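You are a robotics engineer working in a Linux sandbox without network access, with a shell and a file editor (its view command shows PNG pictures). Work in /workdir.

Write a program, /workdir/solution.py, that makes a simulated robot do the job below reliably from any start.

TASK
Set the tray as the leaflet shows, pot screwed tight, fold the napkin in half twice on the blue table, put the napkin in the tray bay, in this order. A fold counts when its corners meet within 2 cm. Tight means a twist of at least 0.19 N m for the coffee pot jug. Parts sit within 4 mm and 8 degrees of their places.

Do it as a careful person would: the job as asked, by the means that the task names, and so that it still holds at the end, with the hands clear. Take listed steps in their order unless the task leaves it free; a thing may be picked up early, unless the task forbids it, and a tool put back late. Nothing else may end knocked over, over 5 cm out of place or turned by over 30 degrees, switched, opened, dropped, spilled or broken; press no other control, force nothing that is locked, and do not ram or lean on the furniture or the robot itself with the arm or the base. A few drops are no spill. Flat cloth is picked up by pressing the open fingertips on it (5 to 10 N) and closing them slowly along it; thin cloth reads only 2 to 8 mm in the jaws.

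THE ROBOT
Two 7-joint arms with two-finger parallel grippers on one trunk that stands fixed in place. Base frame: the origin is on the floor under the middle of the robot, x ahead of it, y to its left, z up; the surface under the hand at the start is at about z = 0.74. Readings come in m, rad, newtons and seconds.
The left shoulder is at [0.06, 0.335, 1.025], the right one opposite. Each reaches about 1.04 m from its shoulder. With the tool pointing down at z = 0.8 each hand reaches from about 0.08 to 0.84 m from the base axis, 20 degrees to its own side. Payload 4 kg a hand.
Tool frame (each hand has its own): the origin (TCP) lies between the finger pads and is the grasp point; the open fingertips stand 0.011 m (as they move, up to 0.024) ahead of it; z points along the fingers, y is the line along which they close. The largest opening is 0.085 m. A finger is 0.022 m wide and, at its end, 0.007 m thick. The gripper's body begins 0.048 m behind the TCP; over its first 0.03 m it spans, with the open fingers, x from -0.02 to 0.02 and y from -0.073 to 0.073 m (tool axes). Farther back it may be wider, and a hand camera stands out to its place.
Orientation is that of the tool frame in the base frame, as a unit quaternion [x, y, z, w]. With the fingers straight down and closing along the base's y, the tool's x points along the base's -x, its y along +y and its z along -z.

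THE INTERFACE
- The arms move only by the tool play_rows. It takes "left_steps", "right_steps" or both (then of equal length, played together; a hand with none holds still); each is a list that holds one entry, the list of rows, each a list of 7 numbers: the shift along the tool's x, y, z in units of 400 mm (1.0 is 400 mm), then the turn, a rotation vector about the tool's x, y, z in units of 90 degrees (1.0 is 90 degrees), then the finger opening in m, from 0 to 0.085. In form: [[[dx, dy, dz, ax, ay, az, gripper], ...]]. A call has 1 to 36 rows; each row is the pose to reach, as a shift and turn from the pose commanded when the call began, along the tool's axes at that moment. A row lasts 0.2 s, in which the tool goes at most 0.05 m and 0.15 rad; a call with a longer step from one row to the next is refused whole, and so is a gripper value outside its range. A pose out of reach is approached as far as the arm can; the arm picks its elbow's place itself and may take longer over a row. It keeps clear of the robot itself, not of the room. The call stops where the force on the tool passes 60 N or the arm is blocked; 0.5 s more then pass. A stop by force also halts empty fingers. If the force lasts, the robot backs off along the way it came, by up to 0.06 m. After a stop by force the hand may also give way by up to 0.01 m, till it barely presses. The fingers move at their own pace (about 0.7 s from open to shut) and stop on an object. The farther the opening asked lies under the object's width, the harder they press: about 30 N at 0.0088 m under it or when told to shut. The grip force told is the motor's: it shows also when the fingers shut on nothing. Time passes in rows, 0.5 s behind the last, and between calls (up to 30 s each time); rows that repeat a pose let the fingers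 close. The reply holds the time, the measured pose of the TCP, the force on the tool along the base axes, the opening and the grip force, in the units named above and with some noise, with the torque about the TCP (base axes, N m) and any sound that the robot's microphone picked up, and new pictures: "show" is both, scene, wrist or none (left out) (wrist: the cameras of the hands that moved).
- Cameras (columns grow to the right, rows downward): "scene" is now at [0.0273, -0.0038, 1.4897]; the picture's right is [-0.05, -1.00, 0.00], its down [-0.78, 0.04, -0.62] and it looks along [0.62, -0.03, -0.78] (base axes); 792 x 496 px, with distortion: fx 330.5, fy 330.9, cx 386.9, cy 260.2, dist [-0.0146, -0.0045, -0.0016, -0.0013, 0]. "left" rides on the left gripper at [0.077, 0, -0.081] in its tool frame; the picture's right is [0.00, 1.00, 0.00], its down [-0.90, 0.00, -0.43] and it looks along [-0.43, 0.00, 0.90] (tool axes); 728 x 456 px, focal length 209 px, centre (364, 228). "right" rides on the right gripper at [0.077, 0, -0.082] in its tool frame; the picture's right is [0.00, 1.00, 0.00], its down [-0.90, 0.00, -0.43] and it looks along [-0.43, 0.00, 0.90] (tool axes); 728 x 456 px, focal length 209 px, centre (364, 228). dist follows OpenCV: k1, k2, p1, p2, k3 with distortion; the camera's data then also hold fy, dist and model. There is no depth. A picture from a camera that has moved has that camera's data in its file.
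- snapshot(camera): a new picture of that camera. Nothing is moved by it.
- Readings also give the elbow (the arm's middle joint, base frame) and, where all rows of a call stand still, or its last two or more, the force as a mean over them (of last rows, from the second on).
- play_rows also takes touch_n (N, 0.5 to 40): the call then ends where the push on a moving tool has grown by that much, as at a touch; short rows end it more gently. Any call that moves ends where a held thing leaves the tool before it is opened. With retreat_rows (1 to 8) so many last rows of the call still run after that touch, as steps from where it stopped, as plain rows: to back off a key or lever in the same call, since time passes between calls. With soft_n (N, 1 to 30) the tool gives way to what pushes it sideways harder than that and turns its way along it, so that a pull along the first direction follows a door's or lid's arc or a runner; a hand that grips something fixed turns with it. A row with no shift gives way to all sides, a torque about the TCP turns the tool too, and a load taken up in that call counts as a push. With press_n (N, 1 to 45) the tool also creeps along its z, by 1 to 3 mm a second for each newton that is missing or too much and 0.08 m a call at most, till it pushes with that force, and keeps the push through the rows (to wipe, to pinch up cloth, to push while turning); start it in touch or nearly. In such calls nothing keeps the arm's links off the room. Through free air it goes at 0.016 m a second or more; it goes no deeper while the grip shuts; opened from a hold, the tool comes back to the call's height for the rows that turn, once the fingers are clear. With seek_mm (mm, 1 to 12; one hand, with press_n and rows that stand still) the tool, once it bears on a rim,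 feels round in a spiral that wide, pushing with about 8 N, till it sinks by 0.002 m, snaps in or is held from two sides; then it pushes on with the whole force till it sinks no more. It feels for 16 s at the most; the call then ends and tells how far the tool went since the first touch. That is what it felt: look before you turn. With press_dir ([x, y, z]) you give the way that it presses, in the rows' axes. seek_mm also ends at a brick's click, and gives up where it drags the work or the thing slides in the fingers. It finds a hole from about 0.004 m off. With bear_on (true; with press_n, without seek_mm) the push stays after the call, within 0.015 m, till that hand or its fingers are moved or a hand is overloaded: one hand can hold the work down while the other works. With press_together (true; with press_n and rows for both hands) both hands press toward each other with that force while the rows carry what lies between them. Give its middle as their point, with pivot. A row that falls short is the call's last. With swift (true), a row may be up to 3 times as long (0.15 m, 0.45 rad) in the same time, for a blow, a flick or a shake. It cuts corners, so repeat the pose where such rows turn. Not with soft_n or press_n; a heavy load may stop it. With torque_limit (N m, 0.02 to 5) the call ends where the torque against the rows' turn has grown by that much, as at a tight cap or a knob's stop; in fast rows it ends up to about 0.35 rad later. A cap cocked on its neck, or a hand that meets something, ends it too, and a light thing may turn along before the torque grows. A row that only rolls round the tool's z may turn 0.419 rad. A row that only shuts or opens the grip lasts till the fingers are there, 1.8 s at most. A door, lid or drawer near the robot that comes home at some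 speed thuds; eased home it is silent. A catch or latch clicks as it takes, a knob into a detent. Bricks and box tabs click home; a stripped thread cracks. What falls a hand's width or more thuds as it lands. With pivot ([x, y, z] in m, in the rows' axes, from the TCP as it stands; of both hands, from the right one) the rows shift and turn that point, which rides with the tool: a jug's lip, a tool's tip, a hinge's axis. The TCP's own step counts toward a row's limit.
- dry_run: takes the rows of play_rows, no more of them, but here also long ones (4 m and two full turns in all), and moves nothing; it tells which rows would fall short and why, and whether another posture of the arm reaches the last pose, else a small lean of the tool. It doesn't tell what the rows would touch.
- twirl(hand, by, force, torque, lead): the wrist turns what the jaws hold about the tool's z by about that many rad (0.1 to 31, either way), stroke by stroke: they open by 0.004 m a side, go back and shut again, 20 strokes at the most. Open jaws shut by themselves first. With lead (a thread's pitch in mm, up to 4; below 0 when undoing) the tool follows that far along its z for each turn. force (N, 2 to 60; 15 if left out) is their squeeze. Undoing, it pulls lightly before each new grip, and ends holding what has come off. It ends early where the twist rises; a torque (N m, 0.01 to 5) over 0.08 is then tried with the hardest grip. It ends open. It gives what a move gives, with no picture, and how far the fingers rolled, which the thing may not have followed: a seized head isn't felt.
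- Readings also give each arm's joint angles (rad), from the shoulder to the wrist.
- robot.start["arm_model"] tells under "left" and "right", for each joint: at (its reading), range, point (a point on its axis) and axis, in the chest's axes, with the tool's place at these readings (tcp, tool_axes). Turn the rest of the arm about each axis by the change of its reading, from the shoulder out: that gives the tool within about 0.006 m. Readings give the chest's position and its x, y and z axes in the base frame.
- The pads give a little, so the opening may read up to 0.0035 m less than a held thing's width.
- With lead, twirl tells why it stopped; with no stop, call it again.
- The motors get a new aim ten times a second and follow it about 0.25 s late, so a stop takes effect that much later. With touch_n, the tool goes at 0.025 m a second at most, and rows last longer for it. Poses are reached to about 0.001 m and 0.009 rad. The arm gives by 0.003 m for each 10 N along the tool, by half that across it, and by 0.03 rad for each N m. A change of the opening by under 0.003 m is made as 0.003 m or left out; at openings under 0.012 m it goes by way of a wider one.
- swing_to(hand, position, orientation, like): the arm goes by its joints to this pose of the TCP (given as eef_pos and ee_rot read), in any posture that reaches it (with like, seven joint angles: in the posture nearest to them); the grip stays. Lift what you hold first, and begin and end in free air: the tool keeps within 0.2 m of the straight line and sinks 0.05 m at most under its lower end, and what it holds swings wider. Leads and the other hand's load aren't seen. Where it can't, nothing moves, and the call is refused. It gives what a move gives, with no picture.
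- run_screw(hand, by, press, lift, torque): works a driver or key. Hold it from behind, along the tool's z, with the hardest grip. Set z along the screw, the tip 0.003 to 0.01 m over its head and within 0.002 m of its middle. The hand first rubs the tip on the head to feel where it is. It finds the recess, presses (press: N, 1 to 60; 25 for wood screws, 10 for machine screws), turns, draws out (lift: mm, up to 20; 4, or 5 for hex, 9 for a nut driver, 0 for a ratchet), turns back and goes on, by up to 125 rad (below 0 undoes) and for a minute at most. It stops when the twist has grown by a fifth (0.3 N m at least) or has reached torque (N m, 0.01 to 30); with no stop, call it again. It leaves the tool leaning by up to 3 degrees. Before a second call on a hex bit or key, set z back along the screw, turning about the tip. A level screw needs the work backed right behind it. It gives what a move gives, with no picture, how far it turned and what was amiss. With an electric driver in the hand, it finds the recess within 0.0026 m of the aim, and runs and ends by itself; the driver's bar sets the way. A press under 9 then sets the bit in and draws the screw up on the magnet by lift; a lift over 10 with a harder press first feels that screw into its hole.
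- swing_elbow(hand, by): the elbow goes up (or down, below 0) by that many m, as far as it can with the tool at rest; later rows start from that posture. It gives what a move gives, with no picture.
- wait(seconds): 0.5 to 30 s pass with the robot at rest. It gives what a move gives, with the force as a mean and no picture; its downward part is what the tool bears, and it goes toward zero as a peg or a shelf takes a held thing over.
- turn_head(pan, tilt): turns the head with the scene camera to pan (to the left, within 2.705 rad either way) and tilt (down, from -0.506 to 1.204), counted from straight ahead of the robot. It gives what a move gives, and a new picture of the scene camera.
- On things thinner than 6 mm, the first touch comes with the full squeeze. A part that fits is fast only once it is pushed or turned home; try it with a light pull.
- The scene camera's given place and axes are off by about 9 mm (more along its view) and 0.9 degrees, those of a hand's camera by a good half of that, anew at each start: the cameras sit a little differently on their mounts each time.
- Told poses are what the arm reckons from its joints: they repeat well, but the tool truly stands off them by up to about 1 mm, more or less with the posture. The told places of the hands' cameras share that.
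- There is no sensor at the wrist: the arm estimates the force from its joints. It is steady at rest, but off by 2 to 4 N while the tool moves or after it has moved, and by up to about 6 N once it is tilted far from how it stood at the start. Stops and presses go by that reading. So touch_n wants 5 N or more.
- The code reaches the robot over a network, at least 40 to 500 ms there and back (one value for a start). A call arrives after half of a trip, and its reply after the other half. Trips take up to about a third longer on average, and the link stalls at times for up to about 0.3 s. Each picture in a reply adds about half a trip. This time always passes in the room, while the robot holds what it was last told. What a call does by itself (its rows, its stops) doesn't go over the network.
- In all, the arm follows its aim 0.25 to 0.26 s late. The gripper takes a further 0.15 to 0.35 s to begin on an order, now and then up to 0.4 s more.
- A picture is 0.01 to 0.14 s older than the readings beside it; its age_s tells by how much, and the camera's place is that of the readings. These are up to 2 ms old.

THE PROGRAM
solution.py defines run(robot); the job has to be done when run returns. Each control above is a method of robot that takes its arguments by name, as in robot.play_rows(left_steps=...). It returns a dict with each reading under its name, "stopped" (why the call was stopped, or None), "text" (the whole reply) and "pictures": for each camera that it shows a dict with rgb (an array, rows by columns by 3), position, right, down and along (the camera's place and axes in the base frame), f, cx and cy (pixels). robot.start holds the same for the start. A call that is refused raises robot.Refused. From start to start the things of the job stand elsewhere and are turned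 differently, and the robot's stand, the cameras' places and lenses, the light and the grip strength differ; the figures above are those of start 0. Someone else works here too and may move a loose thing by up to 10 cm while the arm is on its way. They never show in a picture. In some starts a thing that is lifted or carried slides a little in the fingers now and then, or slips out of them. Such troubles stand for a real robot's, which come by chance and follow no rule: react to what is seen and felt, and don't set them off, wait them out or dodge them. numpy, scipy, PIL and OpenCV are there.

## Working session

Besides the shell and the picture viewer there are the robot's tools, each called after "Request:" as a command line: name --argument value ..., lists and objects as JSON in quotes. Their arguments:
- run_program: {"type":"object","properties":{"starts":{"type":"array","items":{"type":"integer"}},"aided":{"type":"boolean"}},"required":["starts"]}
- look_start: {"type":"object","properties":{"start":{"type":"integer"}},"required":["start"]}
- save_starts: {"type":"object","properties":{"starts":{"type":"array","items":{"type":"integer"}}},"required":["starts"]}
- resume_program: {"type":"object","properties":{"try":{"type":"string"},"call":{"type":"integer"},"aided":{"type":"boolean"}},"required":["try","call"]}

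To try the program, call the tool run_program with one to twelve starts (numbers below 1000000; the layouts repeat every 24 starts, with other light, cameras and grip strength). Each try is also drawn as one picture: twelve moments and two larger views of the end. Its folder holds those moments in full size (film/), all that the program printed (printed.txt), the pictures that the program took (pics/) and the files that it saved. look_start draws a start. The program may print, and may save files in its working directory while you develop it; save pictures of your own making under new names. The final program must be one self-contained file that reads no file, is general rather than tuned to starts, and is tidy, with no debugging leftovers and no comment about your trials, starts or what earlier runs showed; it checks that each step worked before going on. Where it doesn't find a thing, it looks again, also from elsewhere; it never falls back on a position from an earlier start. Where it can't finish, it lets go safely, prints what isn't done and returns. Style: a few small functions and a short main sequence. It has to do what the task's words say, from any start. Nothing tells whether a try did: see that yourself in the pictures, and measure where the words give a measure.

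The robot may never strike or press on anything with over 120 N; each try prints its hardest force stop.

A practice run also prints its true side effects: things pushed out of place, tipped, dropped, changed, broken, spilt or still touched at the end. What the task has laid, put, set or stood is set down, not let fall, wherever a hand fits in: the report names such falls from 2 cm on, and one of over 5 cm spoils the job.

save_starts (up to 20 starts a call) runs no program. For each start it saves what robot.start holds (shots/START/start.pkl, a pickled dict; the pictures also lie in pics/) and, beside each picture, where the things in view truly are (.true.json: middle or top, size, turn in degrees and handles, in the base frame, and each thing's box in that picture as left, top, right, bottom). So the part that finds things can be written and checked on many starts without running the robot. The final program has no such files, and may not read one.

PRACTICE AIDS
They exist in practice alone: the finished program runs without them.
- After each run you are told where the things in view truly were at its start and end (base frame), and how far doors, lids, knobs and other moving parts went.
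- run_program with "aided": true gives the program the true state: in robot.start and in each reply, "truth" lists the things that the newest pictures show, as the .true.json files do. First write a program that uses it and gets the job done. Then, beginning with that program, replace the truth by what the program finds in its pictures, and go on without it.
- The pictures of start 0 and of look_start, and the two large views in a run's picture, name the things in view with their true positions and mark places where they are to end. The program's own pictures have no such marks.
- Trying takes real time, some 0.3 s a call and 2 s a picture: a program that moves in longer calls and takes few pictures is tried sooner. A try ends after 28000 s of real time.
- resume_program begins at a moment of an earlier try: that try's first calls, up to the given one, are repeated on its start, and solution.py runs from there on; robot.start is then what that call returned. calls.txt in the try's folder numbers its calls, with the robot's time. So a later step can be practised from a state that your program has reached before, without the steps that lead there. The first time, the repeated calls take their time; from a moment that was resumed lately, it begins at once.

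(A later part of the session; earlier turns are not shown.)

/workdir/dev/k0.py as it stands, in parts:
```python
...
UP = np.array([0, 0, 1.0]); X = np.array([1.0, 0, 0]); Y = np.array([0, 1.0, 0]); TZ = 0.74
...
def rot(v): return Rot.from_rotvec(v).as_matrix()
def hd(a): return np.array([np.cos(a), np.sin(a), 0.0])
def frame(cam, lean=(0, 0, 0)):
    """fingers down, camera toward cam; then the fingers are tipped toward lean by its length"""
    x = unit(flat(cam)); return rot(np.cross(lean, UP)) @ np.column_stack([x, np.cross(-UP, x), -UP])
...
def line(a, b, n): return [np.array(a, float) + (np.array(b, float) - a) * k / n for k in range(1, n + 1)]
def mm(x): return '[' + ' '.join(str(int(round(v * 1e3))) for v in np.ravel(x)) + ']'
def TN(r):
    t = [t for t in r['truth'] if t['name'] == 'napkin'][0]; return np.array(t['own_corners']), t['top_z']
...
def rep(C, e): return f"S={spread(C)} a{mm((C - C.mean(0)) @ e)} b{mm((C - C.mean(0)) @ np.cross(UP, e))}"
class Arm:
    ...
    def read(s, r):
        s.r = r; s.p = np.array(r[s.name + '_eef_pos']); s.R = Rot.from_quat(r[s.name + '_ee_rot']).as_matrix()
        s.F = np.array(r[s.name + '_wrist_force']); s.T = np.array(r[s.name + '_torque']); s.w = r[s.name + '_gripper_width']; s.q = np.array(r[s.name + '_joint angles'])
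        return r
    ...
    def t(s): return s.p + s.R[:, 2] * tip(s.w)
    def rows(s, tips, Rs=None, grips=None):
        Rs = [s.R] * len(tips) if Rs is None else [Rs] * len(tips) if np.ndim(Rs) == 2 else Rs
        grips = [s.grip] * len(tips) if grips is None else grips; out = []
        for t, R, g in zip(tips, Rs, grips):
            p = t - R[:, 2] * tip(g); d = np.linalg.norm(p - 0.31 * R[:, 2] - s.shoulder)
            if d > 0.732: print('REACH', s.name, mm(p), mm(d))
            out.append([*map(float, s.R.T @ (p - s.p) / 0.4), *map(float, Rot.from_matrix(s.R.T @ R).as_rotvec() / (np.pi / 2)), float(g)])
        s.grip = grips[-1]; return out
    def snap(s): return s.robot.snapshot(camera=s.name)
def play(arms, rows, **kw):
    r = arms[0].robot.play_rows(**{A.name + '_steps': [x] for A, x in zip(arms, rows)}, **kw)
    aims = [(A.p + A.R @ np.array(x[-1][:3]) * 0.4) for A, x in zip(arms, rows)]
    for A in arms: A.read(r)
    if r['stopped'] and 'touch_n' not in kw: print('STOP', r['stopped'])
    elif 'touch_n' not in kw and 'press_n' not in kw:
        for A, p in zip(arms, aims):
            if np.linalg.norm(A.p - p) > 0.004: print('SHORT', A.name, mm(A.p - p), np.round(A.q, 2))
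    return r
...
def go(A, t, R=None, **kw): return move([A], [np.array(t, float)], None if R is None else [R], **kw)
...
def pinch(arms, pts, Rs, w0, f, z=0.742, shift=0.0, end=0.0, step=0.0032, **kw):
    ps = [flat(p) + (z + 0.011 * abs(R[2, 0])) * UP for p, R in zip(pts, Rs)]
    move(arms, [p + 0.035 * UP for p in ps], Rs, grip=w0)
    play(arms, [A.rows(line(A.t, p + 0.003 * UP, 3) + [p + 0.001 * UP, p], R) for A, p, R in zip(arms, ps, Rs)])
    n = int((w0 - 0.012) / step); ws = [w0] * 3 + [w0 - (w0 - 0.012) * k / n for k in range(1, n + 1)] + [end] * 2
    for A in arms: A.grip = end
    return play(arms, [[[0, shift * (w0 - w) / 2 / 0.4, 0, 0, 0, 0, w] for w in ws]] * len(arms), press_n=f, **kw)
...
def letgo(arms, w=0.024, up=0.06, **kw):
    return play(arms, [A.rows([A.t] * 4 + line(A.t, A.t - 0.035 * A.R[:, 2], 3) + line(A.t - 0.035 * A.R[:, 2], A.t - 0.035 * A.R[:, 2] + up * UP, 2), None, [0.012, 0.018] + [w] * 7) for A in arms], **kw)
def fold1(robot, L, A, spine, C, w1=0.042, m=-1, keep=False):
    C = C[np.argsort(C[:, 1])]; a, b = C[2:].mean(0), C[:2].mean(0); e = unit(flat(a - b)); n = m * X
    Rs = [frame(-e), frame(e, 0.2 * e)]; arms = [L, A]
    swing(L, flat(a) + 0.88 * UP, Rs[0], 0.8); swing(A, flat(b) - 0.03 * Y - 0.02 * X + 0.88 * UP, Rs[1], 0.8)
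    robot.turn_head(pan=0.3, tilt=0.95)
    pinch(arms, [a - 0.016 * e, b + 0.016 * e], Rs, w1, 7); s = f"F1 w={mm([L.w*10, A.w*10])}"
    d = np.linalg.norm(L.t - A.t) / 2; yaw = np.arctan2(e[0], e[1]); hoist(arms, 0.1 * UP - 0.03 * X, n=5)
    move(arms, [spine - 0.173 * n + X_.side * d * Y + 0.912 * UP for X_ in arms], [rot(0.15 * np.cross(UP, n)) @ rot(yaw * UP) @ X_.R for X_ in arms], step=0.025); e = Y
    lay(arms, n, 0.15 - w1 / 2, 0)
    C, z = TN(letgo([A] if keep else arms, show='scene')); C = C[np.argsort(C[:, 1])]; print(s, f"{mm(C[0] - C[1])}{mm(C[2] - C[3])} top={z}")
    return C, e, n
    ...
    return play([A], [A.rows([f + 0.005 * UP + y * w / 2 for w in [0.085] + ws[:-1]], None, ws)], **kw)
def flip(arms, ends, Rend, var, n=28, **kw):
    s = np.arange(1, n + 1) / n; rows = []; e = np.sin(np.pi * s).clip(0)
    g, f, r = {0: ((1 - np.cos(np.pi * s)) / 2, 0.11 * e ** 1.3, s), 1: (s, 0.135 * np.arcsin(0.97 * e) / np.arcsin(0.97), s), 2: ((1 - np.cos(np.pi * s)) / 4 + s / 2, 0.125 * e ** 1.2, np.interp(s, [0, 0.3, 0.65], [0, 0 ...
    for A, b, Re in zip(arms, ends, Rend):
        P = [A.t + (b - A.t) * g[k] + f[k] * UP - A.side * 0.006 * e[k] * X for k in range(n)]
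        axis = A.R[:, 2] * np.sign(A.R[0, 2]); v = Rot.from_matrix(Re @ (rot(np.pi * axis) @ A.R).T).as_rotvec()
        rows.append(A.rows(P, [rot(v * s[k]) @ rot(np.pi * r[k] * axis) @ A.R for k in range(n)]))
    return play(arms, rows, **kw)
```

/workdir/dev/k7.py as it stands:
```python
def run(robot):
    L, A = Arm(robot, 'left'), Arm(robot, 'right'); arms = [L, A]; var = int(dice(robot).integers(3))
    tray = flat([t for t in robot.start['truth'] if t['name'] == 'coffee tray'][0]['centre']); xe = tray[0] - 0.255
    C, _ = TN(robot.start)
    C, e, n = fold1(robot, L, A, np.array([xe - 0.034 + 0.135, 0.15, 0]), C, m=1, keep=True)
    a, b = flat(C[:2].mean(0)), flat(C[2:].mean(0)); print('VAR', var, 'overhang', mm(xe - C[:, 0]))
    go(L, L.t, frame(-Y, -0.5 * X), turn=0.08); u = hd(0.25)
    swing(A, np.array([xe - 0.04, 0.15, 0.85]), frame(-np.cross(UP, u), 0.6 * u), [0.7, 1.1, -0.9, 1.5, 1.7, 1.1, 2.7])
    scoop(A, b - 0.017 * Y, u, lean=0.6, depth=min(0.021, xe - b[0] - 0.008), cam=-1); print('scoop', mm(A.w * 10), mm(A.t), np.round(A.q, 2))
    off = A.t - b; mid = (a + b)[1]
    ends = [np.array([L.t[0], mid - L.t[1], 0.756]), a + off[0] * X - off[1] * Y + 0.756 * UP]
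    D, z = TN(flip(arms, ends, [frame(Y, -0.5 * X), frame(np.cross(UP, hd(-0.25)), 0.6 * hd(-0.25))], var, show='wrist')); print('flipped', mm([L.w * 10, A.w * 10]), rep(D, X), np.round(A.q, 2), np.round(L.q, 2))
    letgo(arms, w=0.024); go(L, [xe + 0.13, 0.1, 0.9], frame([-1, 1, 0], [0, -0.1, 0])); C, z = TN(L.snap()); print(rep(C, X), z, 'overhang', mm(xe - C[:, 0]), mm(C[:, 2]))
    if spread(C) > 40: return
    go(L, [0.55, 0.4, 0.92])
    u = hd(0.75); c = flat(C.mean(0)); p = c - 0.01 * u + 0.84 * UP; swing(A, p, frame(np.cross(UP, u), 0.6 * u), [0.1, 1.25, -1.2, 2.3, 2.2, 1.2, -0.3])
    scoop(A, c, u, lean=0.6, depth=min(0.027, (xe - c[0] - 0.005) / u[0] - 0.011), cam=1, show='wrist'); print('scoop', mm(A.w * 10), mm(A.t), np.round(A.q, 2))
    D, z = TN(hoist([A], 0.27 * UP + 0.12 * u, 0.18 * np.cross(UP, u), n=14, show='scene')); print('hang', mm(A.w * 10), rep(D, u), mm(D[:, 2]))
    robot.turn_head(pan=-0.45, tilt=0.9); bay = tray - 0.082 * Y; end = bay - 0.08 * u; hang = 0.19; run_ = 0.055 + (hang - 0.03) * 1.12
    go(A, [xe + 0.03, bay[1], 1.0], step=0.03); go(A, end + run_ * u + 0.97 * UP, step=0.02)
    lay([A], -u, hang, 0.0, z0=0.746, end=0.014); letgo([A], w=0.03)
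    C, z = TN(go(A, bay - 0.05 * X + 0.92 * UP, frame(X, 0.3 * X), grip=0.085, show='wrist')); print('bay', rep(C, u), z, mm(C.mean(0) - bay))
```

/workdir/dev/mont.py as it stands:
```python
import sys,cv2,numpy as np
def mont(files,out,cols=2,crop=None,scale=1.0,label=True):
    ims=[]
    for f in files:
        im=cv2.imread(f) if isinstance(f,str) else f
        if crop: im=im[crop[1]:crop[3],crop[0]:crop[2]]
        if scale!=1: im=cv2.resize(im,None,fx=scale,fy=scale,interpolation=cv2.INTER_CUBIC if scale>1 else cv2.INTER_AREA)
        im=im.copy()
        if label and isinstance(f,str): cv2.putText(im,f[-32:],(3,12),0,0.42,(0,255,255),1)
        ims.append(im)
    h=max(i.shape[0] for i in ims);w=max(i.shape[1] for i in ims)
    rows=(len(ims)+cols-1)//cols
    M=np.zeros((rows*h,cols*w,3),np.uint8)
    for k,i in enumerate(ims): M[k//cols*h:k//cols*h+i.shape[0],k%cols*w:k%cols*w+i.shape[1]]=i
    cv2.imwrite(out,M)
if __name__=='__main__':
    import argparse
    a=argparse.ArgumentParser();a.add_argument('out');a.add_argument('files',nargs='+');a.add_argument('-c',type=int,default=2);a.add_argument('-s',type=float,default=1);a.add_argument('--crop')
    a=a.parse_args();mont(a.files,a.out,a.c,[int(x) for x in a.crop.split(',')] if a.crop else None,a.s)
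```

View /workdir/v/a.png

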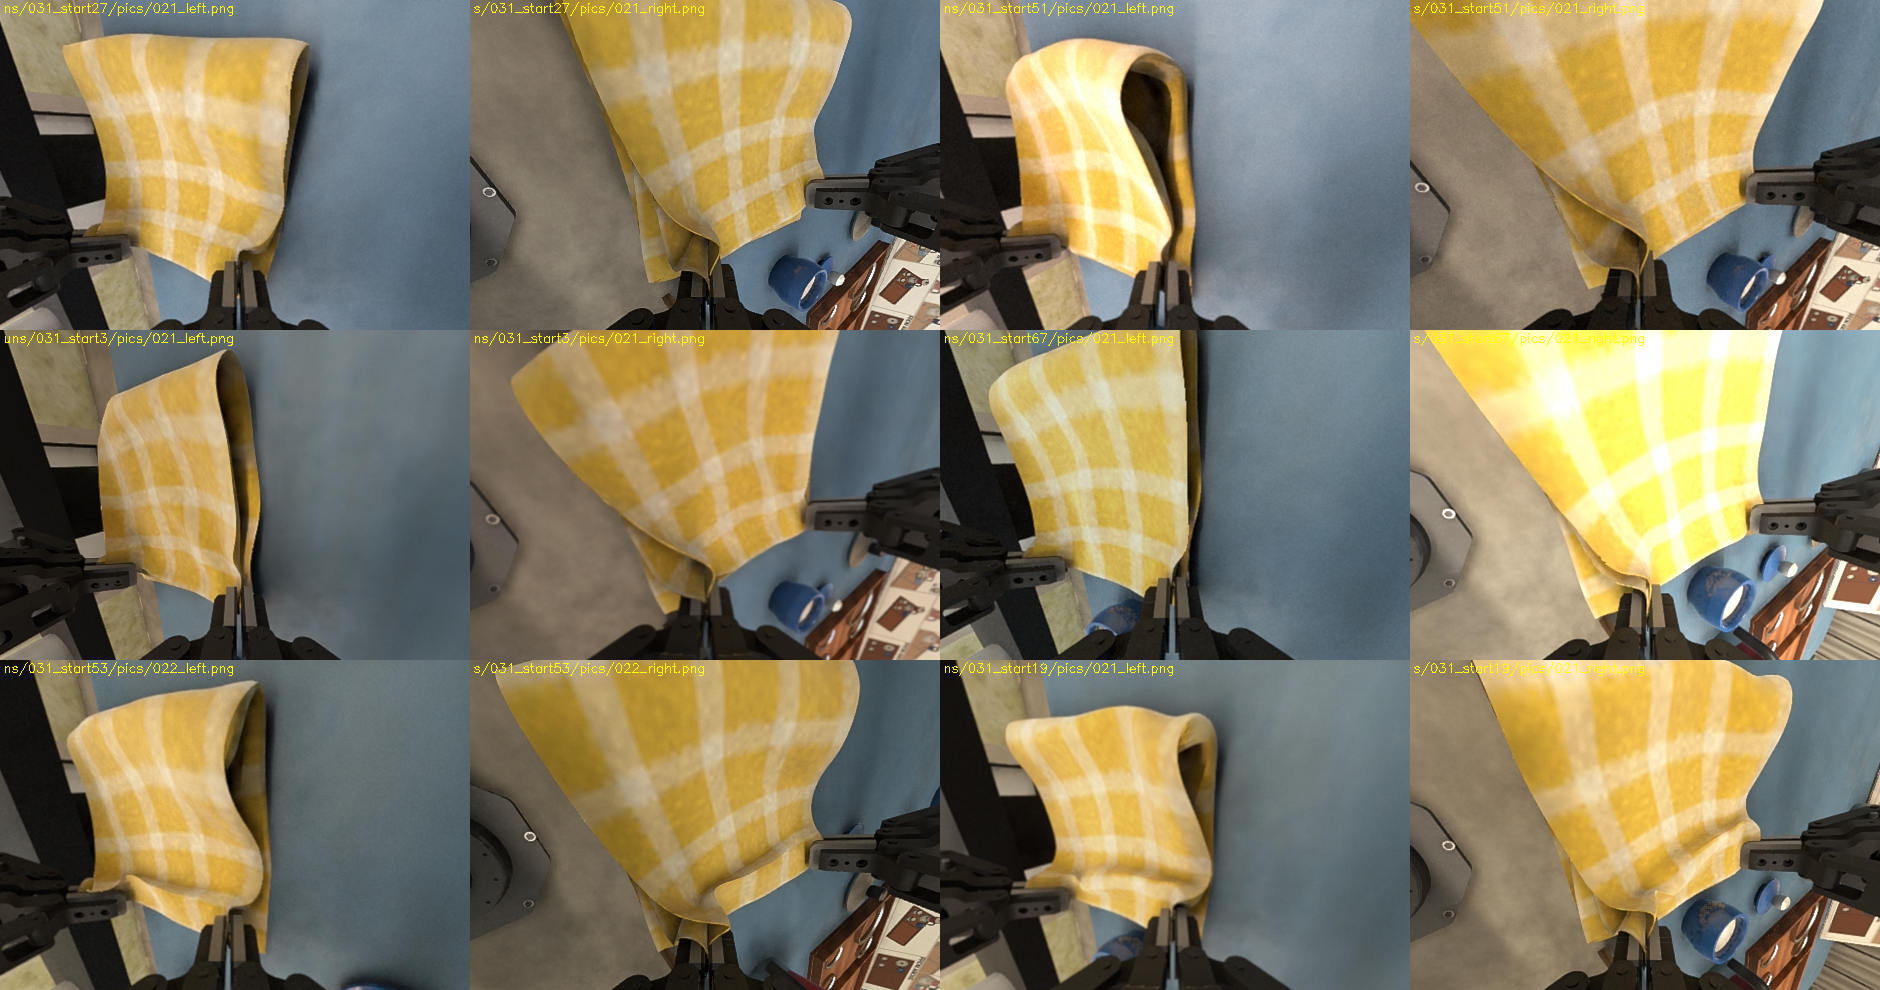

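```bash
cd /workdir; cat runs/031_start19/calls.txt | sed -n 10,20p; cat > dev/k8.py <<'E'
def run(robot):
    L, A = Arm(robot, 'left'), Arm(robot, 'right'); arms = [L, A]; n = 28
    ends = [np.array([L.t[0], 0.295 - L.t[1], 0.756]), np.array([A.t[0], 0.295 - A.t[1] + 0.01, 0.756])]; Rend = [frame(Y, -0.5 * X), frame(np.cross(UP, hd(-0.25)), 0.6 * hd(-0.25))]
    s = np.arange(1, n + 1) / n; e = np.sin(np.pi * s).clip(0); g, f, r = (1 - np.cos(np.pi * s)) / 2, 0.11 * e ** 1.3, s; PP = []
    print(mm(L.t), mm(A.t)); L.snap(); A.snap()
    for H, b, Re in zip(arms, ends, Rend):
        P = [H.t + (b - H.t) * g[k] + f[k] * UP - H.side * 0.006 * e[k] * X for k in range(n)]
        axis = H.R[:, 2] * np.sign(H.R[0, 2]); v = Rot.from_matrix(Re @ (rot(np.pi * axis) @ H.R).T).as_rotvec()
        PP.append((P, [rot(v * s[k]) @ rot(np.pi * r[k] * axis) @ H.R for k in range(n)]))
    for k in range(0, n, 4):
        D, z = TN(play(arms, [H.rows(P[k:k + 4], Rs[k:k + 4]) for H, (P, Rs) in zip(arms, PP)], show='wrist')); print(k, mm(D), np.round(L.F, 1), np.round(A.F, 1), mm([L.w * 10, A.w * 10]))
E
cat dev/k0.py dev/k8.py > solution.py
```

```text
10 42.5 s play_rows
11 44.1 s play_rows
12 50.9 s swing_to
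13 52.3 s play_rows
14 55.2 s play_rows
15 57.8 s play_rows
16 64.1 s play_rows
17 68.0 s play_rows
18 70.1 s play_rows
19 70.2 s snapshot
20 72.6 s play_rows
```

Request:
resume_program --try "runs/031_start19" --call 16 --aided true

```text
start 19: the program crashed; ended at 65 s after 3 calls; force stops 0; side effects: cafe napkin is still touched; picture: runs/032_start19/film.png
truly, at the start (base frame, m): coffee pot boiler middle [0.836, -0.073, 0.772], turned -102.0 degrees; coffee funnel middle [0.496, -0.315, 0.779], turned -97.0 degrees; filter gasket middle [0.487, -0.384, 0.762], turned -97.0 degrees; coffee pot lid middle [0.714, -0.078, 0.757], turned -68.0 degrees; demitasse middle [0.477, -0.476, 0.762], turned 150.0 degrees; demitasse middle [0.616, -0.626, 0.762], turned 51.0 degrees; blue sugar bowl middle [0.471, -0.034, 0.758], turned -80.0 degrees; sugar bowl lid middle [0.579, -0.07, 0.755], turned -172.0 degrees; coffee pot jug middle [0.487, -0.141, 0.775], turned 89.0 degrees; napkin middle [0.606, 0.219, 0.74], its own corners [[0.447, 0.374, 0.741], [0.452, 0.071, 0.741], [0.755, 0.07, 0.741], [0.751, 0.372, 0.742]], 100% lying open; blue table top [0.765, -0.1, 0.74], turned -90.0 degrees; tray bay top [0.67, -0.432, 0.745], turned -90.0 degrees; funnel rest middle [0.491, -0.35, 0.759], turned -97.0 degrees; coffee tray middle [0.67, -0.35, 0.75], turned -90.0 degrees
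truly, at the end (base frame, m): coffee pot boiler middle [0.836, -0.073, 0.772], turned -102.0 degrees; coffee funnel middle [0.496, -0.315, 0.779], turned -97.0 degrees; filter gasket middle [0.487, -0.384, 0.762], turned -97.0 degrees; coffee pot lid middle [0.714, -0.078, 0.757], turned -68.0 degrees; demitasse middle [0.477, -0.476, 0.762], turned 150.0 degrees; demitasse middle [0.616, -0.626, 0.762], turned 51.0 degrees; blue sugar bowl middle [0.471, -0.034, 0.758], turned -80.0 degrees; sugar bowl lid middle [0.579, -0.07, 0.755], turned -172.0 degrees; coffee pot jug middle [0.487, -0.141, 0.775], turned 89.0 degrees; napkin middle [0.456, 0.062, 0.746], its own corners [[0.391, 0.013, 0.783], [0.376, 0.011, 0.74], [0.377, 0.006, 0.735], [0.396, 0.012, 0.777]], 24% lying open; blue table top [0.765, -0.1, 0.74], turned -90.0 degrees; funnel rest middle [0.491, -0.35, 0.759], turned -97.0 degrees; coffee tray middle [0.67, -0.35, 0.75], turned -90.0 degrees
[511 18 755] [408 12 758]
Traceback (most recent call last):
  File "solution.py", line 113, in run
    D, z = TN(play(arms, [H.rows(P[k:k + 4], Rs[k:k + 4]) for H, (P, Rs) in zip(arms, PP)], show='wrist')); print(k, mm(D), np.round(L.F, 1), np.round(A.F, 1), mm([L.w * 10, A.w * 10]))
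              ~~~~^^^^^^^^^^^^^^^^^^^^^^^^^^^^^^^^^^^^^^^^^^^^^^^^^^^^^^^^^^^^^^^^^^^^^^^^^^^^^^^^^^^^^^^
  File "solution.py", line 38, in play
    r = arms[0].robot.play_rows(**{A.name + '_steps': [x] for A, x in zip(arms, rows)}, **kw)
Refused: row 1 steps farther than a row can; nothing moved
```

Request:
resume_program --try "runs/031_start19" --call 15 --aided true

```text
start 19: the program ran to its end; ended at 69 s after 9 calls; force stops 0; side effects: cafe napkin is still touched; picture: runs/033_start19/film.png
truly, at the start (base frame, m): coffee pot boiler middle [0.836, -0.073, 0.772], turned -102.0 degrees; coffee funnel middle [0.496, -0.315, 0.779], turned -97.0 degrees; filter gasket middle [0.487, -0.384, 0.762], turned -97.0 degrees; coffee pot lid middle [0.714, -0.078, 0.757], turned -68.0 degrees; demitasse middle [0.477, -0.476, 0.762], turned 150.0 degrees; demitasse middle [0.616, -0.626, 0.762], turned 51.0 degrees; blue sugar bowl middle [0.471, -0.034, 0.758], turned -80.0 degrees; sugar bowl lid middle [0.579, -0.07, 0.755], turned -172.0 degrees; coffee pot jug middle [0.487, -0.141, 0.775], turned 89.0 degrees; napkin middle [0.606, 0.219, 0.74], its own corners [[0.447, 0.374, 0.741], [0.452, 0.071, 0.741], [0.755, 0.07, 0.741], [0.751, 0.372, 0.742]], 100% lying open; blue table top [0.765, -0.1, 0.74], turned -90.0 degrees; tray bay top [0.67, -0.432, 0.745], turned -90.0 degrees; funnel rest middle [0.491, -0.35, 0.759], turned -97.0 degrees; coffee tray middle [0.67, -0.35, 0.75], turned -90.0 degrees
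truly, at the end (base frame, m): coffee pot boiler middle [0.836, -0.073, 0.772], turned -102.0 degrees; coffee funnel middle [0.496, -0.315, 0.779], turned -97.0 degrees; filter gasket middle [0.487, -0.384, 0.762], turned -97.0 degrees; coffee pot lid middle [0.714, -0.078, 0.757], turned -68.0 degrees; demitasse middle [0.477, -0.476, 0.762], turned 150.0 degrees; demitasse middle [0.616, -0.626, 0.762], turned 51.0 degrees; blue sugar bowl middle [0.471, -0.034, 0.758], turned -80.0 degrees; sugar bowl lid middle [0.579, -0.07, 0.755], turned -172.0 degrees; coffee pot jug middle [0.487, -0.141, 0.775], turned 89.0 degrees; napkin middle [0.456, 0.06, 0.747], its own corners [[0.391, 0.017, 0.782], [0.377, 0.011, 0.741], [0.377, 0.006, 0.736], [0.394, 0.016, 0.776]], 24% lying open; blue table top [0.765, -0.1, 0.74], turned -90.0 degrees; funnel rest middle [0.491, -0.35, 0.759], turned -97.0 degrees; coffee tray middle [0.67, -0.35, 0.75], turned -90.0 degrees
[514 283 748] [406 289 744]
0 [395 280 810 381 5 730 383 0 727 397 275 802] [-2.6  1.7 -0.3] [ 4.   0.3 -0.8] [19 19]
4 [401 240 857 380 7 730 382 2 726 401 237 848] [-4.1  1.7 -0.9] [ 5.2  1.1 -0.2] [19 19]
8 [403 183 885 379 10 730 381 5 726 404 183 877] [-7.5  2.2 -3.5] [6.6 3.4 0.7] [19 19]
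12 [400 121 888 379 11 729 381 6 726 402 122 880] [-9.4  2.2 -0.5] [10.   0.8  1.7] [19 19]
16 [397 66 861 379 11 729 381 6 725 400 67 854] [-10.5   1.8  -1.1] [8.1 2.  1. ] [19 19]
20 [393 29 819 379 11 730 381 6 725 397 29 813] [-11.4   2.9  -2.7] [10.9  3.2  1.7] [19 19]
24 [391 17 782 377 11 741 377 6 736 395 16 776] [-13.9   1.9  -1.1] [14.9 -1.6  0.8] [19 24]
```

```bash
cd /workdir; python3 dev/mont.py v/a.png $(ls runs/033_start19/pics/*left.png | tail -8) $(ls runs/033_start19/pics/*right.png | tail -8) -c 4 -s 1 --crop 130,40,600,370
```

```text
(no output)
```

View /workdir/v/a.png

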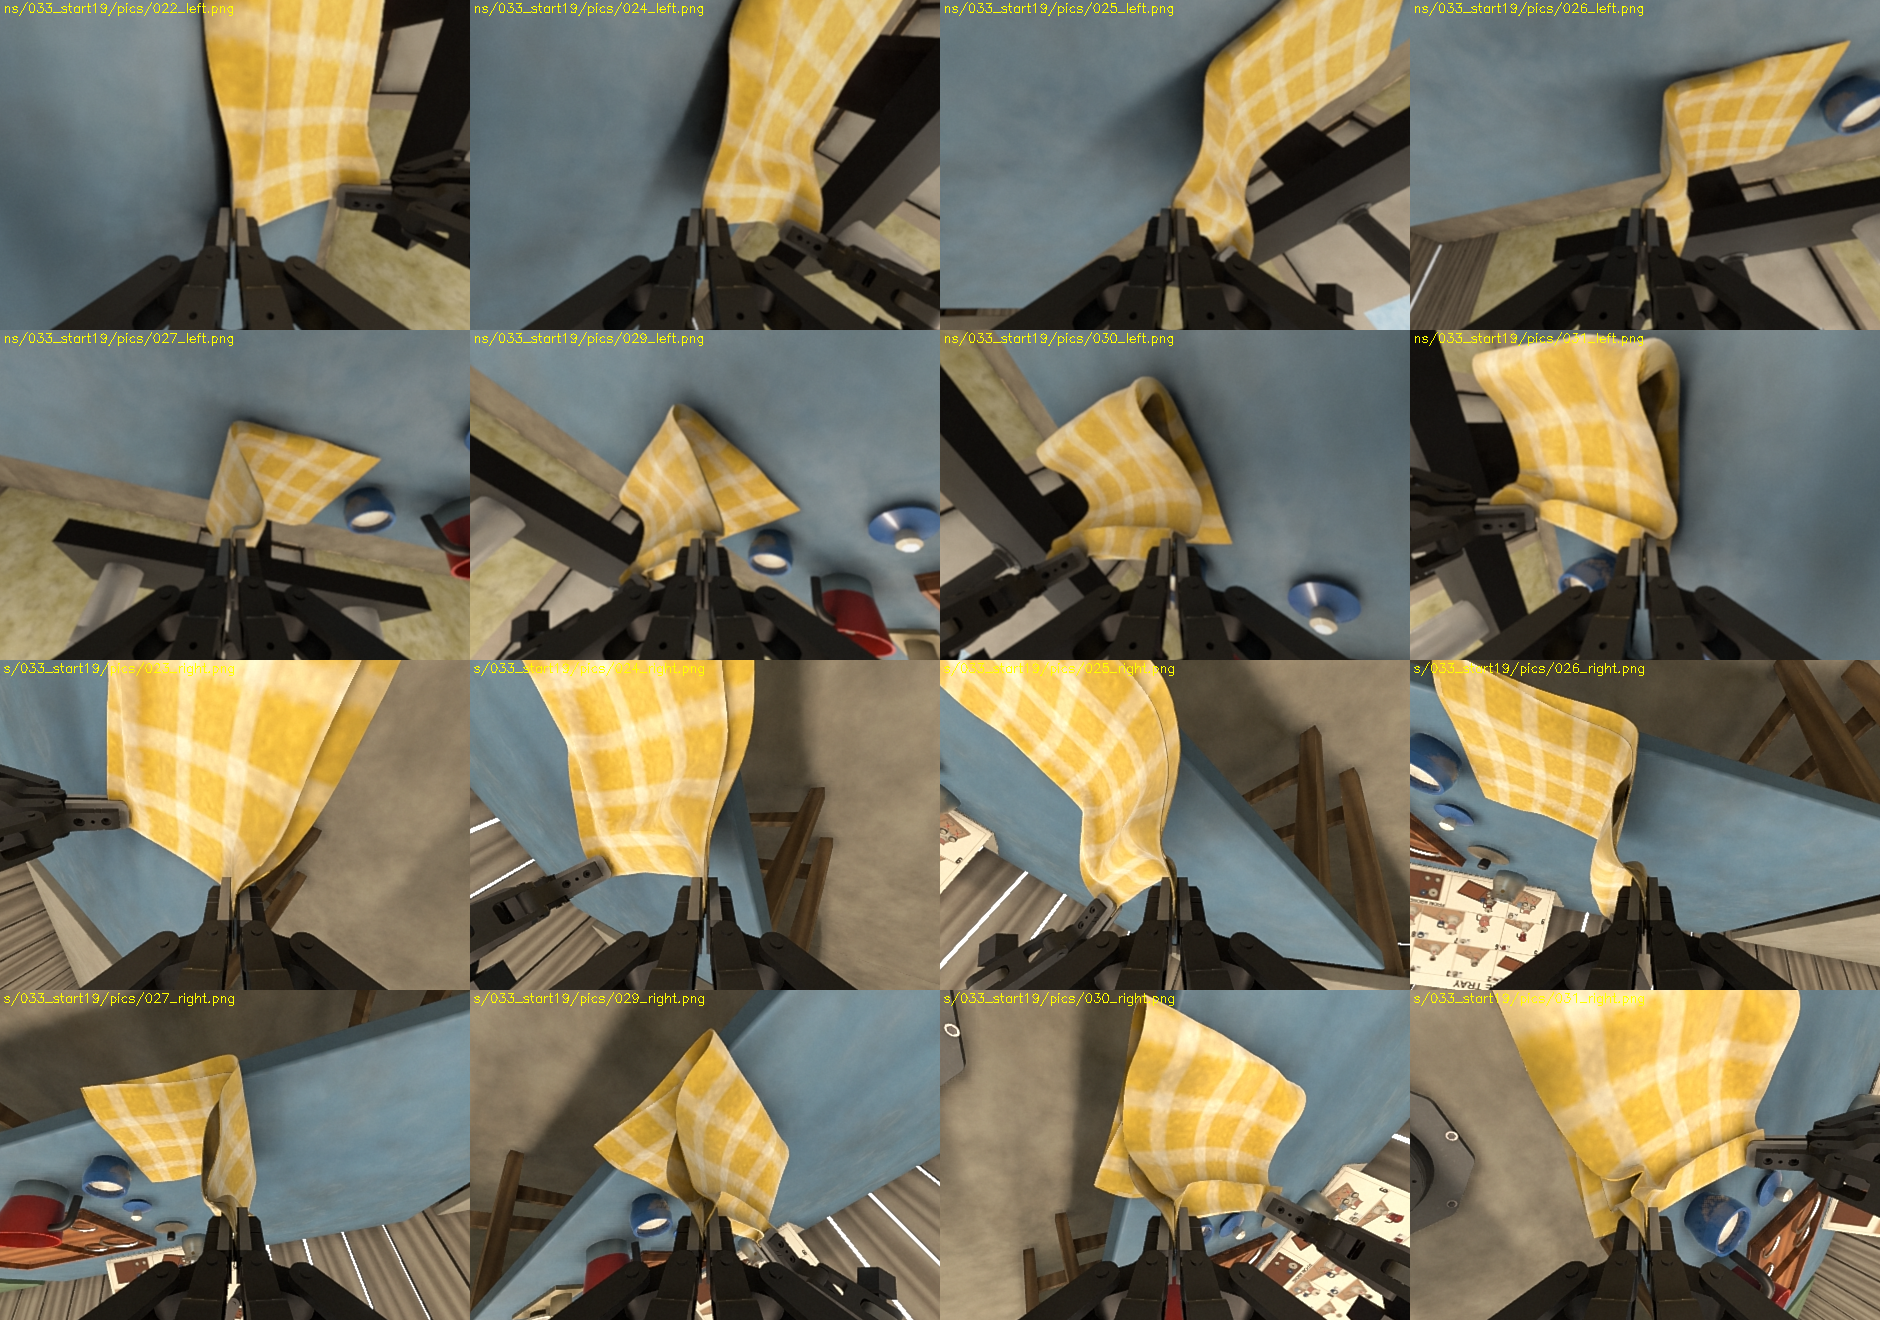

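```bash
cd /workdir; cat > dev/k8.py <<'E'
def run(robot):
    L, A = Arm(robot, 'left'), Arm(robot, 'right'); arms = [L, A]; n = 36
    ends = [np.array([L.t[0] - 0.004, 0.295 - L.t[1], 0.756]), np.array([A.t[0], 0.295 - A.t[1] + 0.005, 0.756])]; Rend = [frame(Y, -0.3 * X), frame(np.cross(UP, hd(-0.25)), 0.6 * hd(-0.25))]
    k = np.arange(1, n + 1); s = np.interp(k, [0, 12, 34, 36], [0, 0.65, 0.9, 1]); r = np.interp(k, [0, 12, 35], [0, 0.15, 1])
    e = np.sin(np.pi * s).clip(0); g, f = (1 - np.cos(np.pi * s)) / 4 + s / 2, 0.12 * e ** 1.2; PP = []
    for H, b, Re in zip(arms, ends, Rend):
        P = [H.t + (b - H.t) * g[k] + f[k] * UP - H.side * 0.009 * np.sin(np.pi * r[k]) * X for k in range(n)]
        axis = H.R[:, 2] * np.sign(H.R[0, 2]); v = Rot.from_matrix(Re @ (rot(np.pi * axis) @ H.R).T).as_rotvec()
        PP.append((P, [rot(v * r[k]) @ rot(np.pi * r[k] * axis) @ H.R for k in range(n)]))
    for k in range(0, n, 12):
        D, z = TN(play(arms, [H.rows(P[k:k + 12], Rs[k:k + 12]) for H, (P, Rs) in zip(arms, PP)], show='wrist')); print(k, mm(D), np.round(L.F, 1), np.round(A.F, 1), mm([L.w * 10, A.w * 10]))
    letgo(arms, w=0.024); print(np.round(L.F, 1), np.round(A.F, 1)); go(L, [0.54, 0.1, 0.9], frame([-1, 1, 0], [0, -0.1, 0])); C, z = TN(L.snap()); print(rep(C, X), z, mm(C))
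E
cat dev/k0.py dev/k8.py > solution.py
```

```text
(no output)
```

Request:
resume_program --try "runs/031_start19" --call 15 --aided true

```text
start 19: the program ran to its end; ended at 73 s after 6 calls; force stops 0; side effects: none; picture: runs/034_start19/film.png
truly, at the start (base frame, m): coffee pot boiler middle [0.836, -0.073, 0.772], turned -102.0 degrees; coffee funnel middle [0.496, -0.315, 0.779], turned -97.0 degrees; filter gasket middle [0.487, -0.384, 0.762], turned -97.0 degrees; coffee pot lid middle [0.714, -0.078, 0.757], turned -68.0 degrees; demitasse middle [0.477, -0.476, 0.762], turned 150.0 degrees; demitasse middle [0.616, -0.626, 0.762], turned 51.0 degrees; blue sugar bowl middle [0.471, -0.034, 0.758], turned -80.0 degrees; sugar bowl lid middle [0.579, -0.07, 0.755], turned -172.0 degrees; coffee pot jug middle [0.487, -0.141, 0.775], turned 89.0 degrees; napkin middle [0.606, 0.219, 0.74], its own corners [[0.447, 0.374, 0.741], [0.452, 0.071, 0.741], [0.755, 0.07, 0.741], [0.751, 0.372, 0.742]], 100% lying open; blue table top [0.765, -0.1, 0.74], turned -90.0 degrees; tray bay top [0.67, -0.432, 0.745], turned -90.0 degrees; funnel rest middle [0.491, -0.35, 0.759], turned -97.0 degrees; coffee tray middle [0.67, -0.35, 0.75], turned -90.0 degrees
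truly, at the end (base frame, m): coffee pot boiler middle [0.836, -0.073, 0.772], turned -102.0 degrees; coffee funnel middle [0.496, -0.315, 0.779], turned -97.0 degrees; filter gasket middle [0.487, -0.384, 0.762], turned -97.0 degrees; coffee pot lid middle [0.714, -0.078, 0.757], turned -68.0 degrees; demitasse middle [0.477, -0.476, 0.762], turned 150.0 degrees; blue sugar bowl middle [0.471, -0.034, 0.758], turned -80.0 degrees; sugar bowl lid middle [0.579, -0.07, 0.755], turned -172.0 degrees; coffee pot jug middle [0.487, -0.141, 0.775], turned 89.0 degrees; napkin middle [0.456, 0.057, 0.747], its own corners [[0.38, 0.001, 0.754], [0.378, 0.007, 0.737], [0.38, 0.002, 0.732], [0.386, -0.002, 0.749]], 24% lying open; blue table top [0.765, -0.1, 0.74], turned -90.0 degrees; tray bay top [0.67, -0.432, 0.745], turned -90.0 degrees; funnel rest middle [0.491, -0.35, 0.759], turned -97.0 degrees
0 [395 102 885 380 7 730 382 3 727 397 96 877] [ 0.1  2.5 -0.7] [1.4 2.4 1.1] [19 19]
12 [404 54 850 380 7 731 381 3 728 406 56 843] [-1.8  1.5  0. ] [1.1 3.  1.6] [19 19]
24 [390 10 782 378 7 737 380 2 732 394 10 776] [-4.8  2.8 -2.4] [4.9 2.8 1.2] [19 19]
[ 1.3  0.9 -2.9] [-1.5  3.4  0.8]
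S=22 a[-1 -3 -1 5] b[-1 5 0 -4] 0.772 [380 1 754 378 7 737 380 2 732 386 -2 749]
```

```bash
cd /workdir; R=$(ls -d runs/* | tail -1); python3 dev/mont.py v/a.png $(ls $R/pics/*left.png | tail -4) $(ls $R/pics/*right.png | tail -3) -c 4 -s 1 --crop 130,0,600,330
```

```text
(no output)
```

View /workdir/v/a.png

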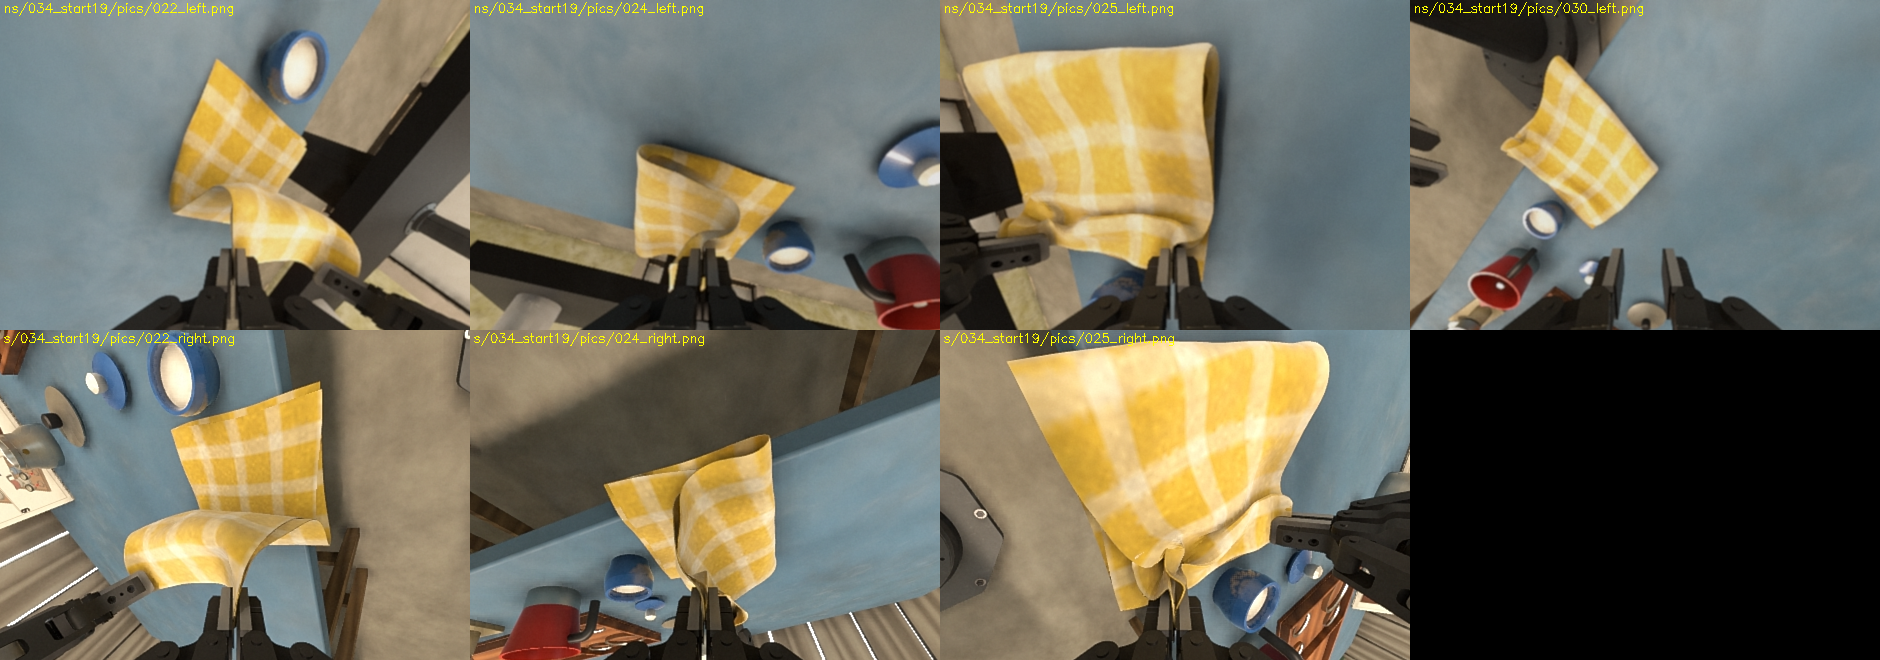

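```bash
cd /workdir; sed -i 's/s = np.interp(k, \[0, 12, 34, 36\], \[0, 0.65, 0.9, 1\]); r = np.interp(k, \[0, 12, 35\], \[0, 0.15, 1\])/s = np.interp(k, [0, 3, 25, 36], [0, 0.15, 0.45, 1]); r = np.interp(k, [0, 26], [0, 1])/' dev/k8.py; cat dev/k0.py dev/k8.py > solution.py; grep -n interp dev/k8.py
```

```text
4:    k = np.arange(1, n + 1); s = np.interp(k, [0, 3, 25, 36], [0, 0.15, 0.45, 1]); r = np.interp(k, [0, 26], [0, 1])
```

Request:
resume_program --try "runs/031_start19" --call 15 --aided true

```text
start 19: the program ran to its end; ended at 73 s after 6 calls; force stops 0; side effects: none; picture: runs/035_start19/film.png
truly, at the start (base frame, m): coffee pot boiler middle [0.836, -0.073, 0.772], turned -102.0 degrees; coffee funnel middle [0.496, -0.315, 0.779], turned -97.0 degrees; filter gasket middle [0.487, -0.384, 0.762], turned -97.0 degrees; coffee pot lid middle [0.714, -0.078, 0.757], turned -68.0 degrees; demitasse middle [0.477, -0.476, 0.762], turned 150.0 degrees; demitasse middle [0.616, -0.626, 0.762], turned 51.0 degrees; blue sugar bowl middle [0.471, -0.034, 0.758], turned -80.0 degrees; sugar bowl lid middle [0.579, -0.07, 0.755], turned -172.0 degrees; coffee pot jug middle [0.487, -0.141, 0.775], turned 89.0 degrees; napkin middle [0.606, 0.219, 0.74], its own corners [[0.447, 0.374, 0.741], [0.452, 0.071, 0.741], [0.755, 0.07, 0.741], [0.751, 0.372, 0.742]], 100% lying open; blue table top [0.765, -0.1, 0.74], turned -90.0 degrees; tray bay top [0.67, -0.432, 0.745], turned -90.0 degrees; funnel rest middle [0.491, -0.35, 0.759], turned -97.0 degrees; coffee tray middle [0.67, -0.35, 0.75], turned -90.0 degrees
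truly, at the end (base frame, m): coffee pot boiler middle [0.836, -0.073, 0.772], turned -102.0 degrees; coffee funnel middle [0.496, -0.315, 0.779], turned -97.0 degrees; filter gasket middle [0.487, -0.384, 0.762], turned -97.0 degrees; coffee pot lid middle [0.714, -0.078, 0.757], turned -68.0 degrees; demitasse middle [0.477, -0.476, 0.762], turned 150.0 degrees; blue sugar bowl middle [0.471, -0.034, 0.758], turned -80.0 degrees; sugar bowl lid middle [0.579, -0.07, 0.755], turned -172.0 degrees; coffee pot jug middle [0.487, -0.141, 0.775], turned 89.0 degrees; napkin middle [0.457, 0.073, 0.745], its own corners [[0.379, 0.006, 0.752], [0.378, 0.026, 0.737], [0.38, 0.022, 0.732], [0.385, 0.003, 0.754]], 26% lying open; blue table top [0.765, -0.1, 0.74], turned -90.0 degrees; funnel rest middle [0.491, -0.35, 0.759], turned -97.0 degrees
0 [405 228 862 380 8 728 382 3 724 406 228 854] [-2.7  2.6 -1. ] [ 4.1  2.2 -0.3] [19 19]
12 [393 172 893 379 28 733 381 24 728 398 172 887] [-4.4  1.9 -0.9] [3.7 1.9 0.6] [19 19]
24 [389 11 782 378 26 738 380 22 733 394 11 777] [-6.9  3.2 -2.8] [6.8 3.2 1.1] [19 19]
SHORT left [4 2 1] [ 0.49  0.96 -0.06  0.92 -0.1   1.51 -2.08]
[ 1.4  0.8 -2.8] [-1.2  3.7  0.7]
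S=29 a[-2 -3 -1 5] b[-8 12 8 -11] 0.77 [379 6 752 378 26 737 380 22 732 385 3 754]
```

```bash
cd /workdir; R=$(ls -d runs/* | tail -1); python3 dev/mont.py v/a.png $(ls $R/pics/*left.png | tail -4) $(ls $R/pics/*right.png | tail -3) -c 4 -s 1 --crop 130,0,600,330
```

```text
(no output)
```

View /workdir/v/a.png

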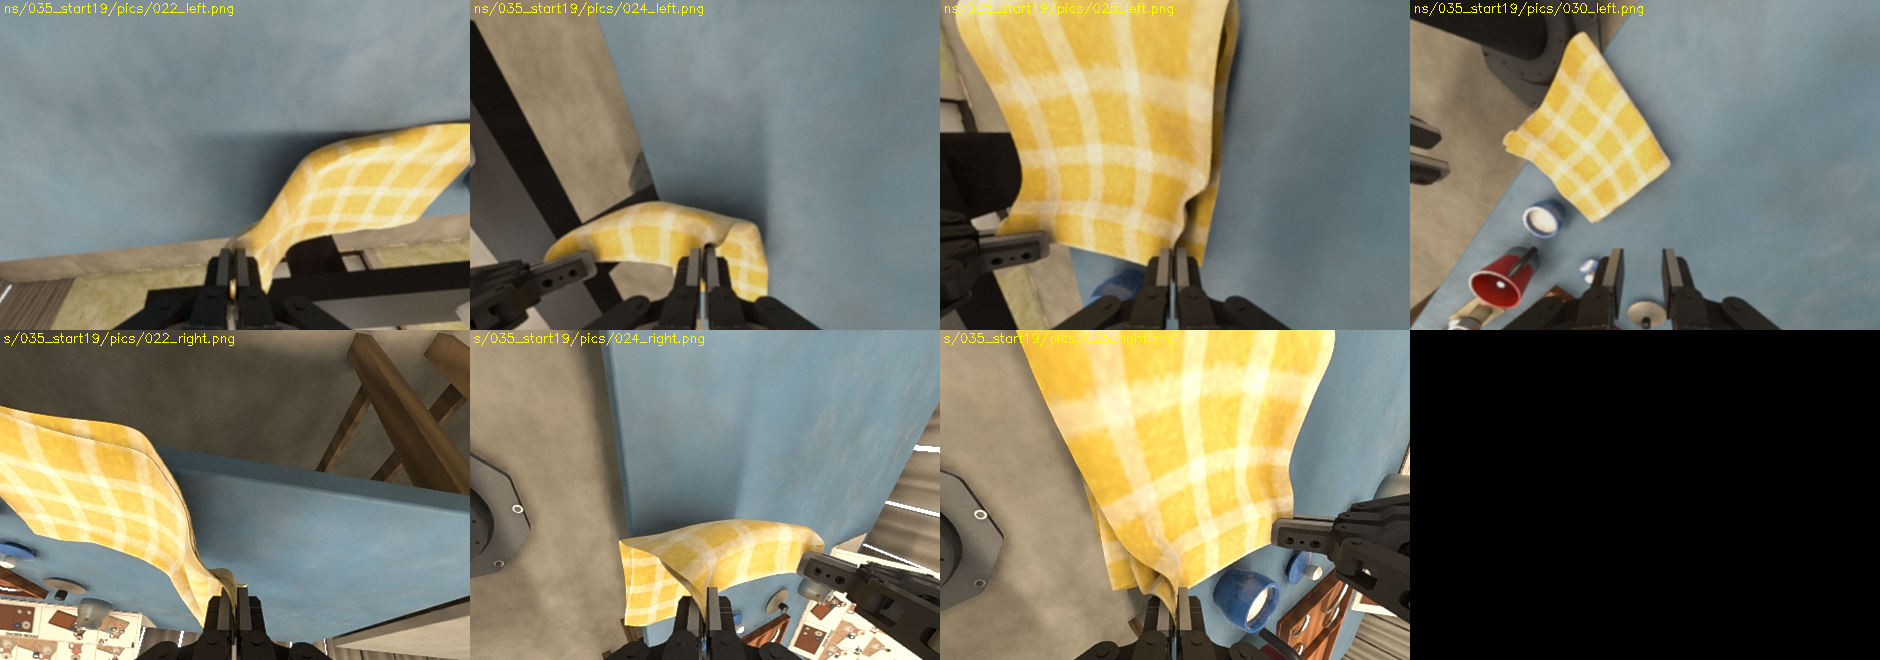

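```bash
cd /workdir
python3 - <<'E'
s=open('dev/k0.py').read()
s=s[:s.index("def flip(")]
s+='''def flip(arms, ends, Rend, var, n=36, **kw):
    k = np.arange(1, n + 1); rows = []; r = np.interp(k, [0, 25], [0, 1])
    g = np.interp(k, [0, 3, 12, 25, 28, 34, 36], [0, 0.07, 0.24, 0.45, 0.62, 0.96, 1])
    f = np.interp(k, [0, 3, 12, 25, 28, 34, 36], [[0, 0.04, 0.075, 0.095, 0.095, 0.02, 0], [0, 0.035, 0.06, 0.075, 0.08, 0.02, 0]][var])
    for A, b, Re in zip(arms, ends, Rend):
        P = [A.t + (b - A.t) * g[k] + f[k] * UP - A.side * 0.008 * np.sin(np.pi * r[k]) * X for k in range(n)]
        axis = A.R[:, 2] * np.sign(A.R[0, 2]); v = Rot.from_matrix(Re @ (rot(np.pi * axis) @ A.R).T).as_rotvec()
        rows.append(A.rows(P, [rot(v * g[k]) @ rot(np.pi * r[k] * axis) @ A.R for k in range(n)]))
    return play(arms, rows, **kw)
'''
s=s.replace("pinch(arms, [a - 0.016 * e, b + 0.016 * e], Rs, w1, 7)","o = 0.0025 * np.cross(UP, e); pinch(arms, [a - 0.016 * e + o, b + 0.016 * e + o], Rs, w1, 7)")
s=s.replace("if np.linalg.norm(A.p - p) > 0.004:","if np.linalg.norm(A.p - p) > 0.008:")
s=s.replace("    return play(arms, [A.rows([A.t] * 4 + line(A.t, A.t - 0.035 * A.R[:, 2], 3) + line(A.t - 0.035 * A.R[:, 2], A.t - 0.035 * A.R[:, 2] + up * UP, 2), None, [0.012, 0.018] + [w] * 7) for A in arms], **kw)",
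"    return play(arms, [A.rows([A.t] * 4 + line(A.t, A.t - 0.035 * A.R[:, 2], 3) + line(A.t - 0.035 * A.R[:, 2], A.t - 0.035 * A.R[:, 2] + up * UP - 0.03 * X, 2), None, [0.012, 0.018] + [w] * 7) for A in arms], **kw)")
open('dev/k0.py','w').write(s)
s=open('dev/k7.py').read()
s=s.replace("integers(3)","integers(2)").replace("xe - 0.034 + 0.135","xe - 0.031 + 0.135").replace("frame(Y, -0.5 * X), frame(np.cross","frame(Y, -0.25 * X), frame(np.cross")
s=s.replace("ends = [np.array([L.t[0], mid","ends = [np.array([L.t[0] - 0.004, mid").replace("a + off[0] * X - off[1] * Y + 0.756 * UP]","a + off[0] * X - (off[1] - 0.003) * Y + 0.753 * UP]")
s=s.replace("np.round(A.q, 2), np.round(L.q, 2))","'lower moved', mm(D[1:3].mean(0)[:2] - a[:2]))").replace("mm(A.t), np.round(A.q, 2))",")")
open('dev/k7.py','w').write(s)
E
cat dev/k0.py dev/k7.py > solution.py
```

```text
(no output)
```

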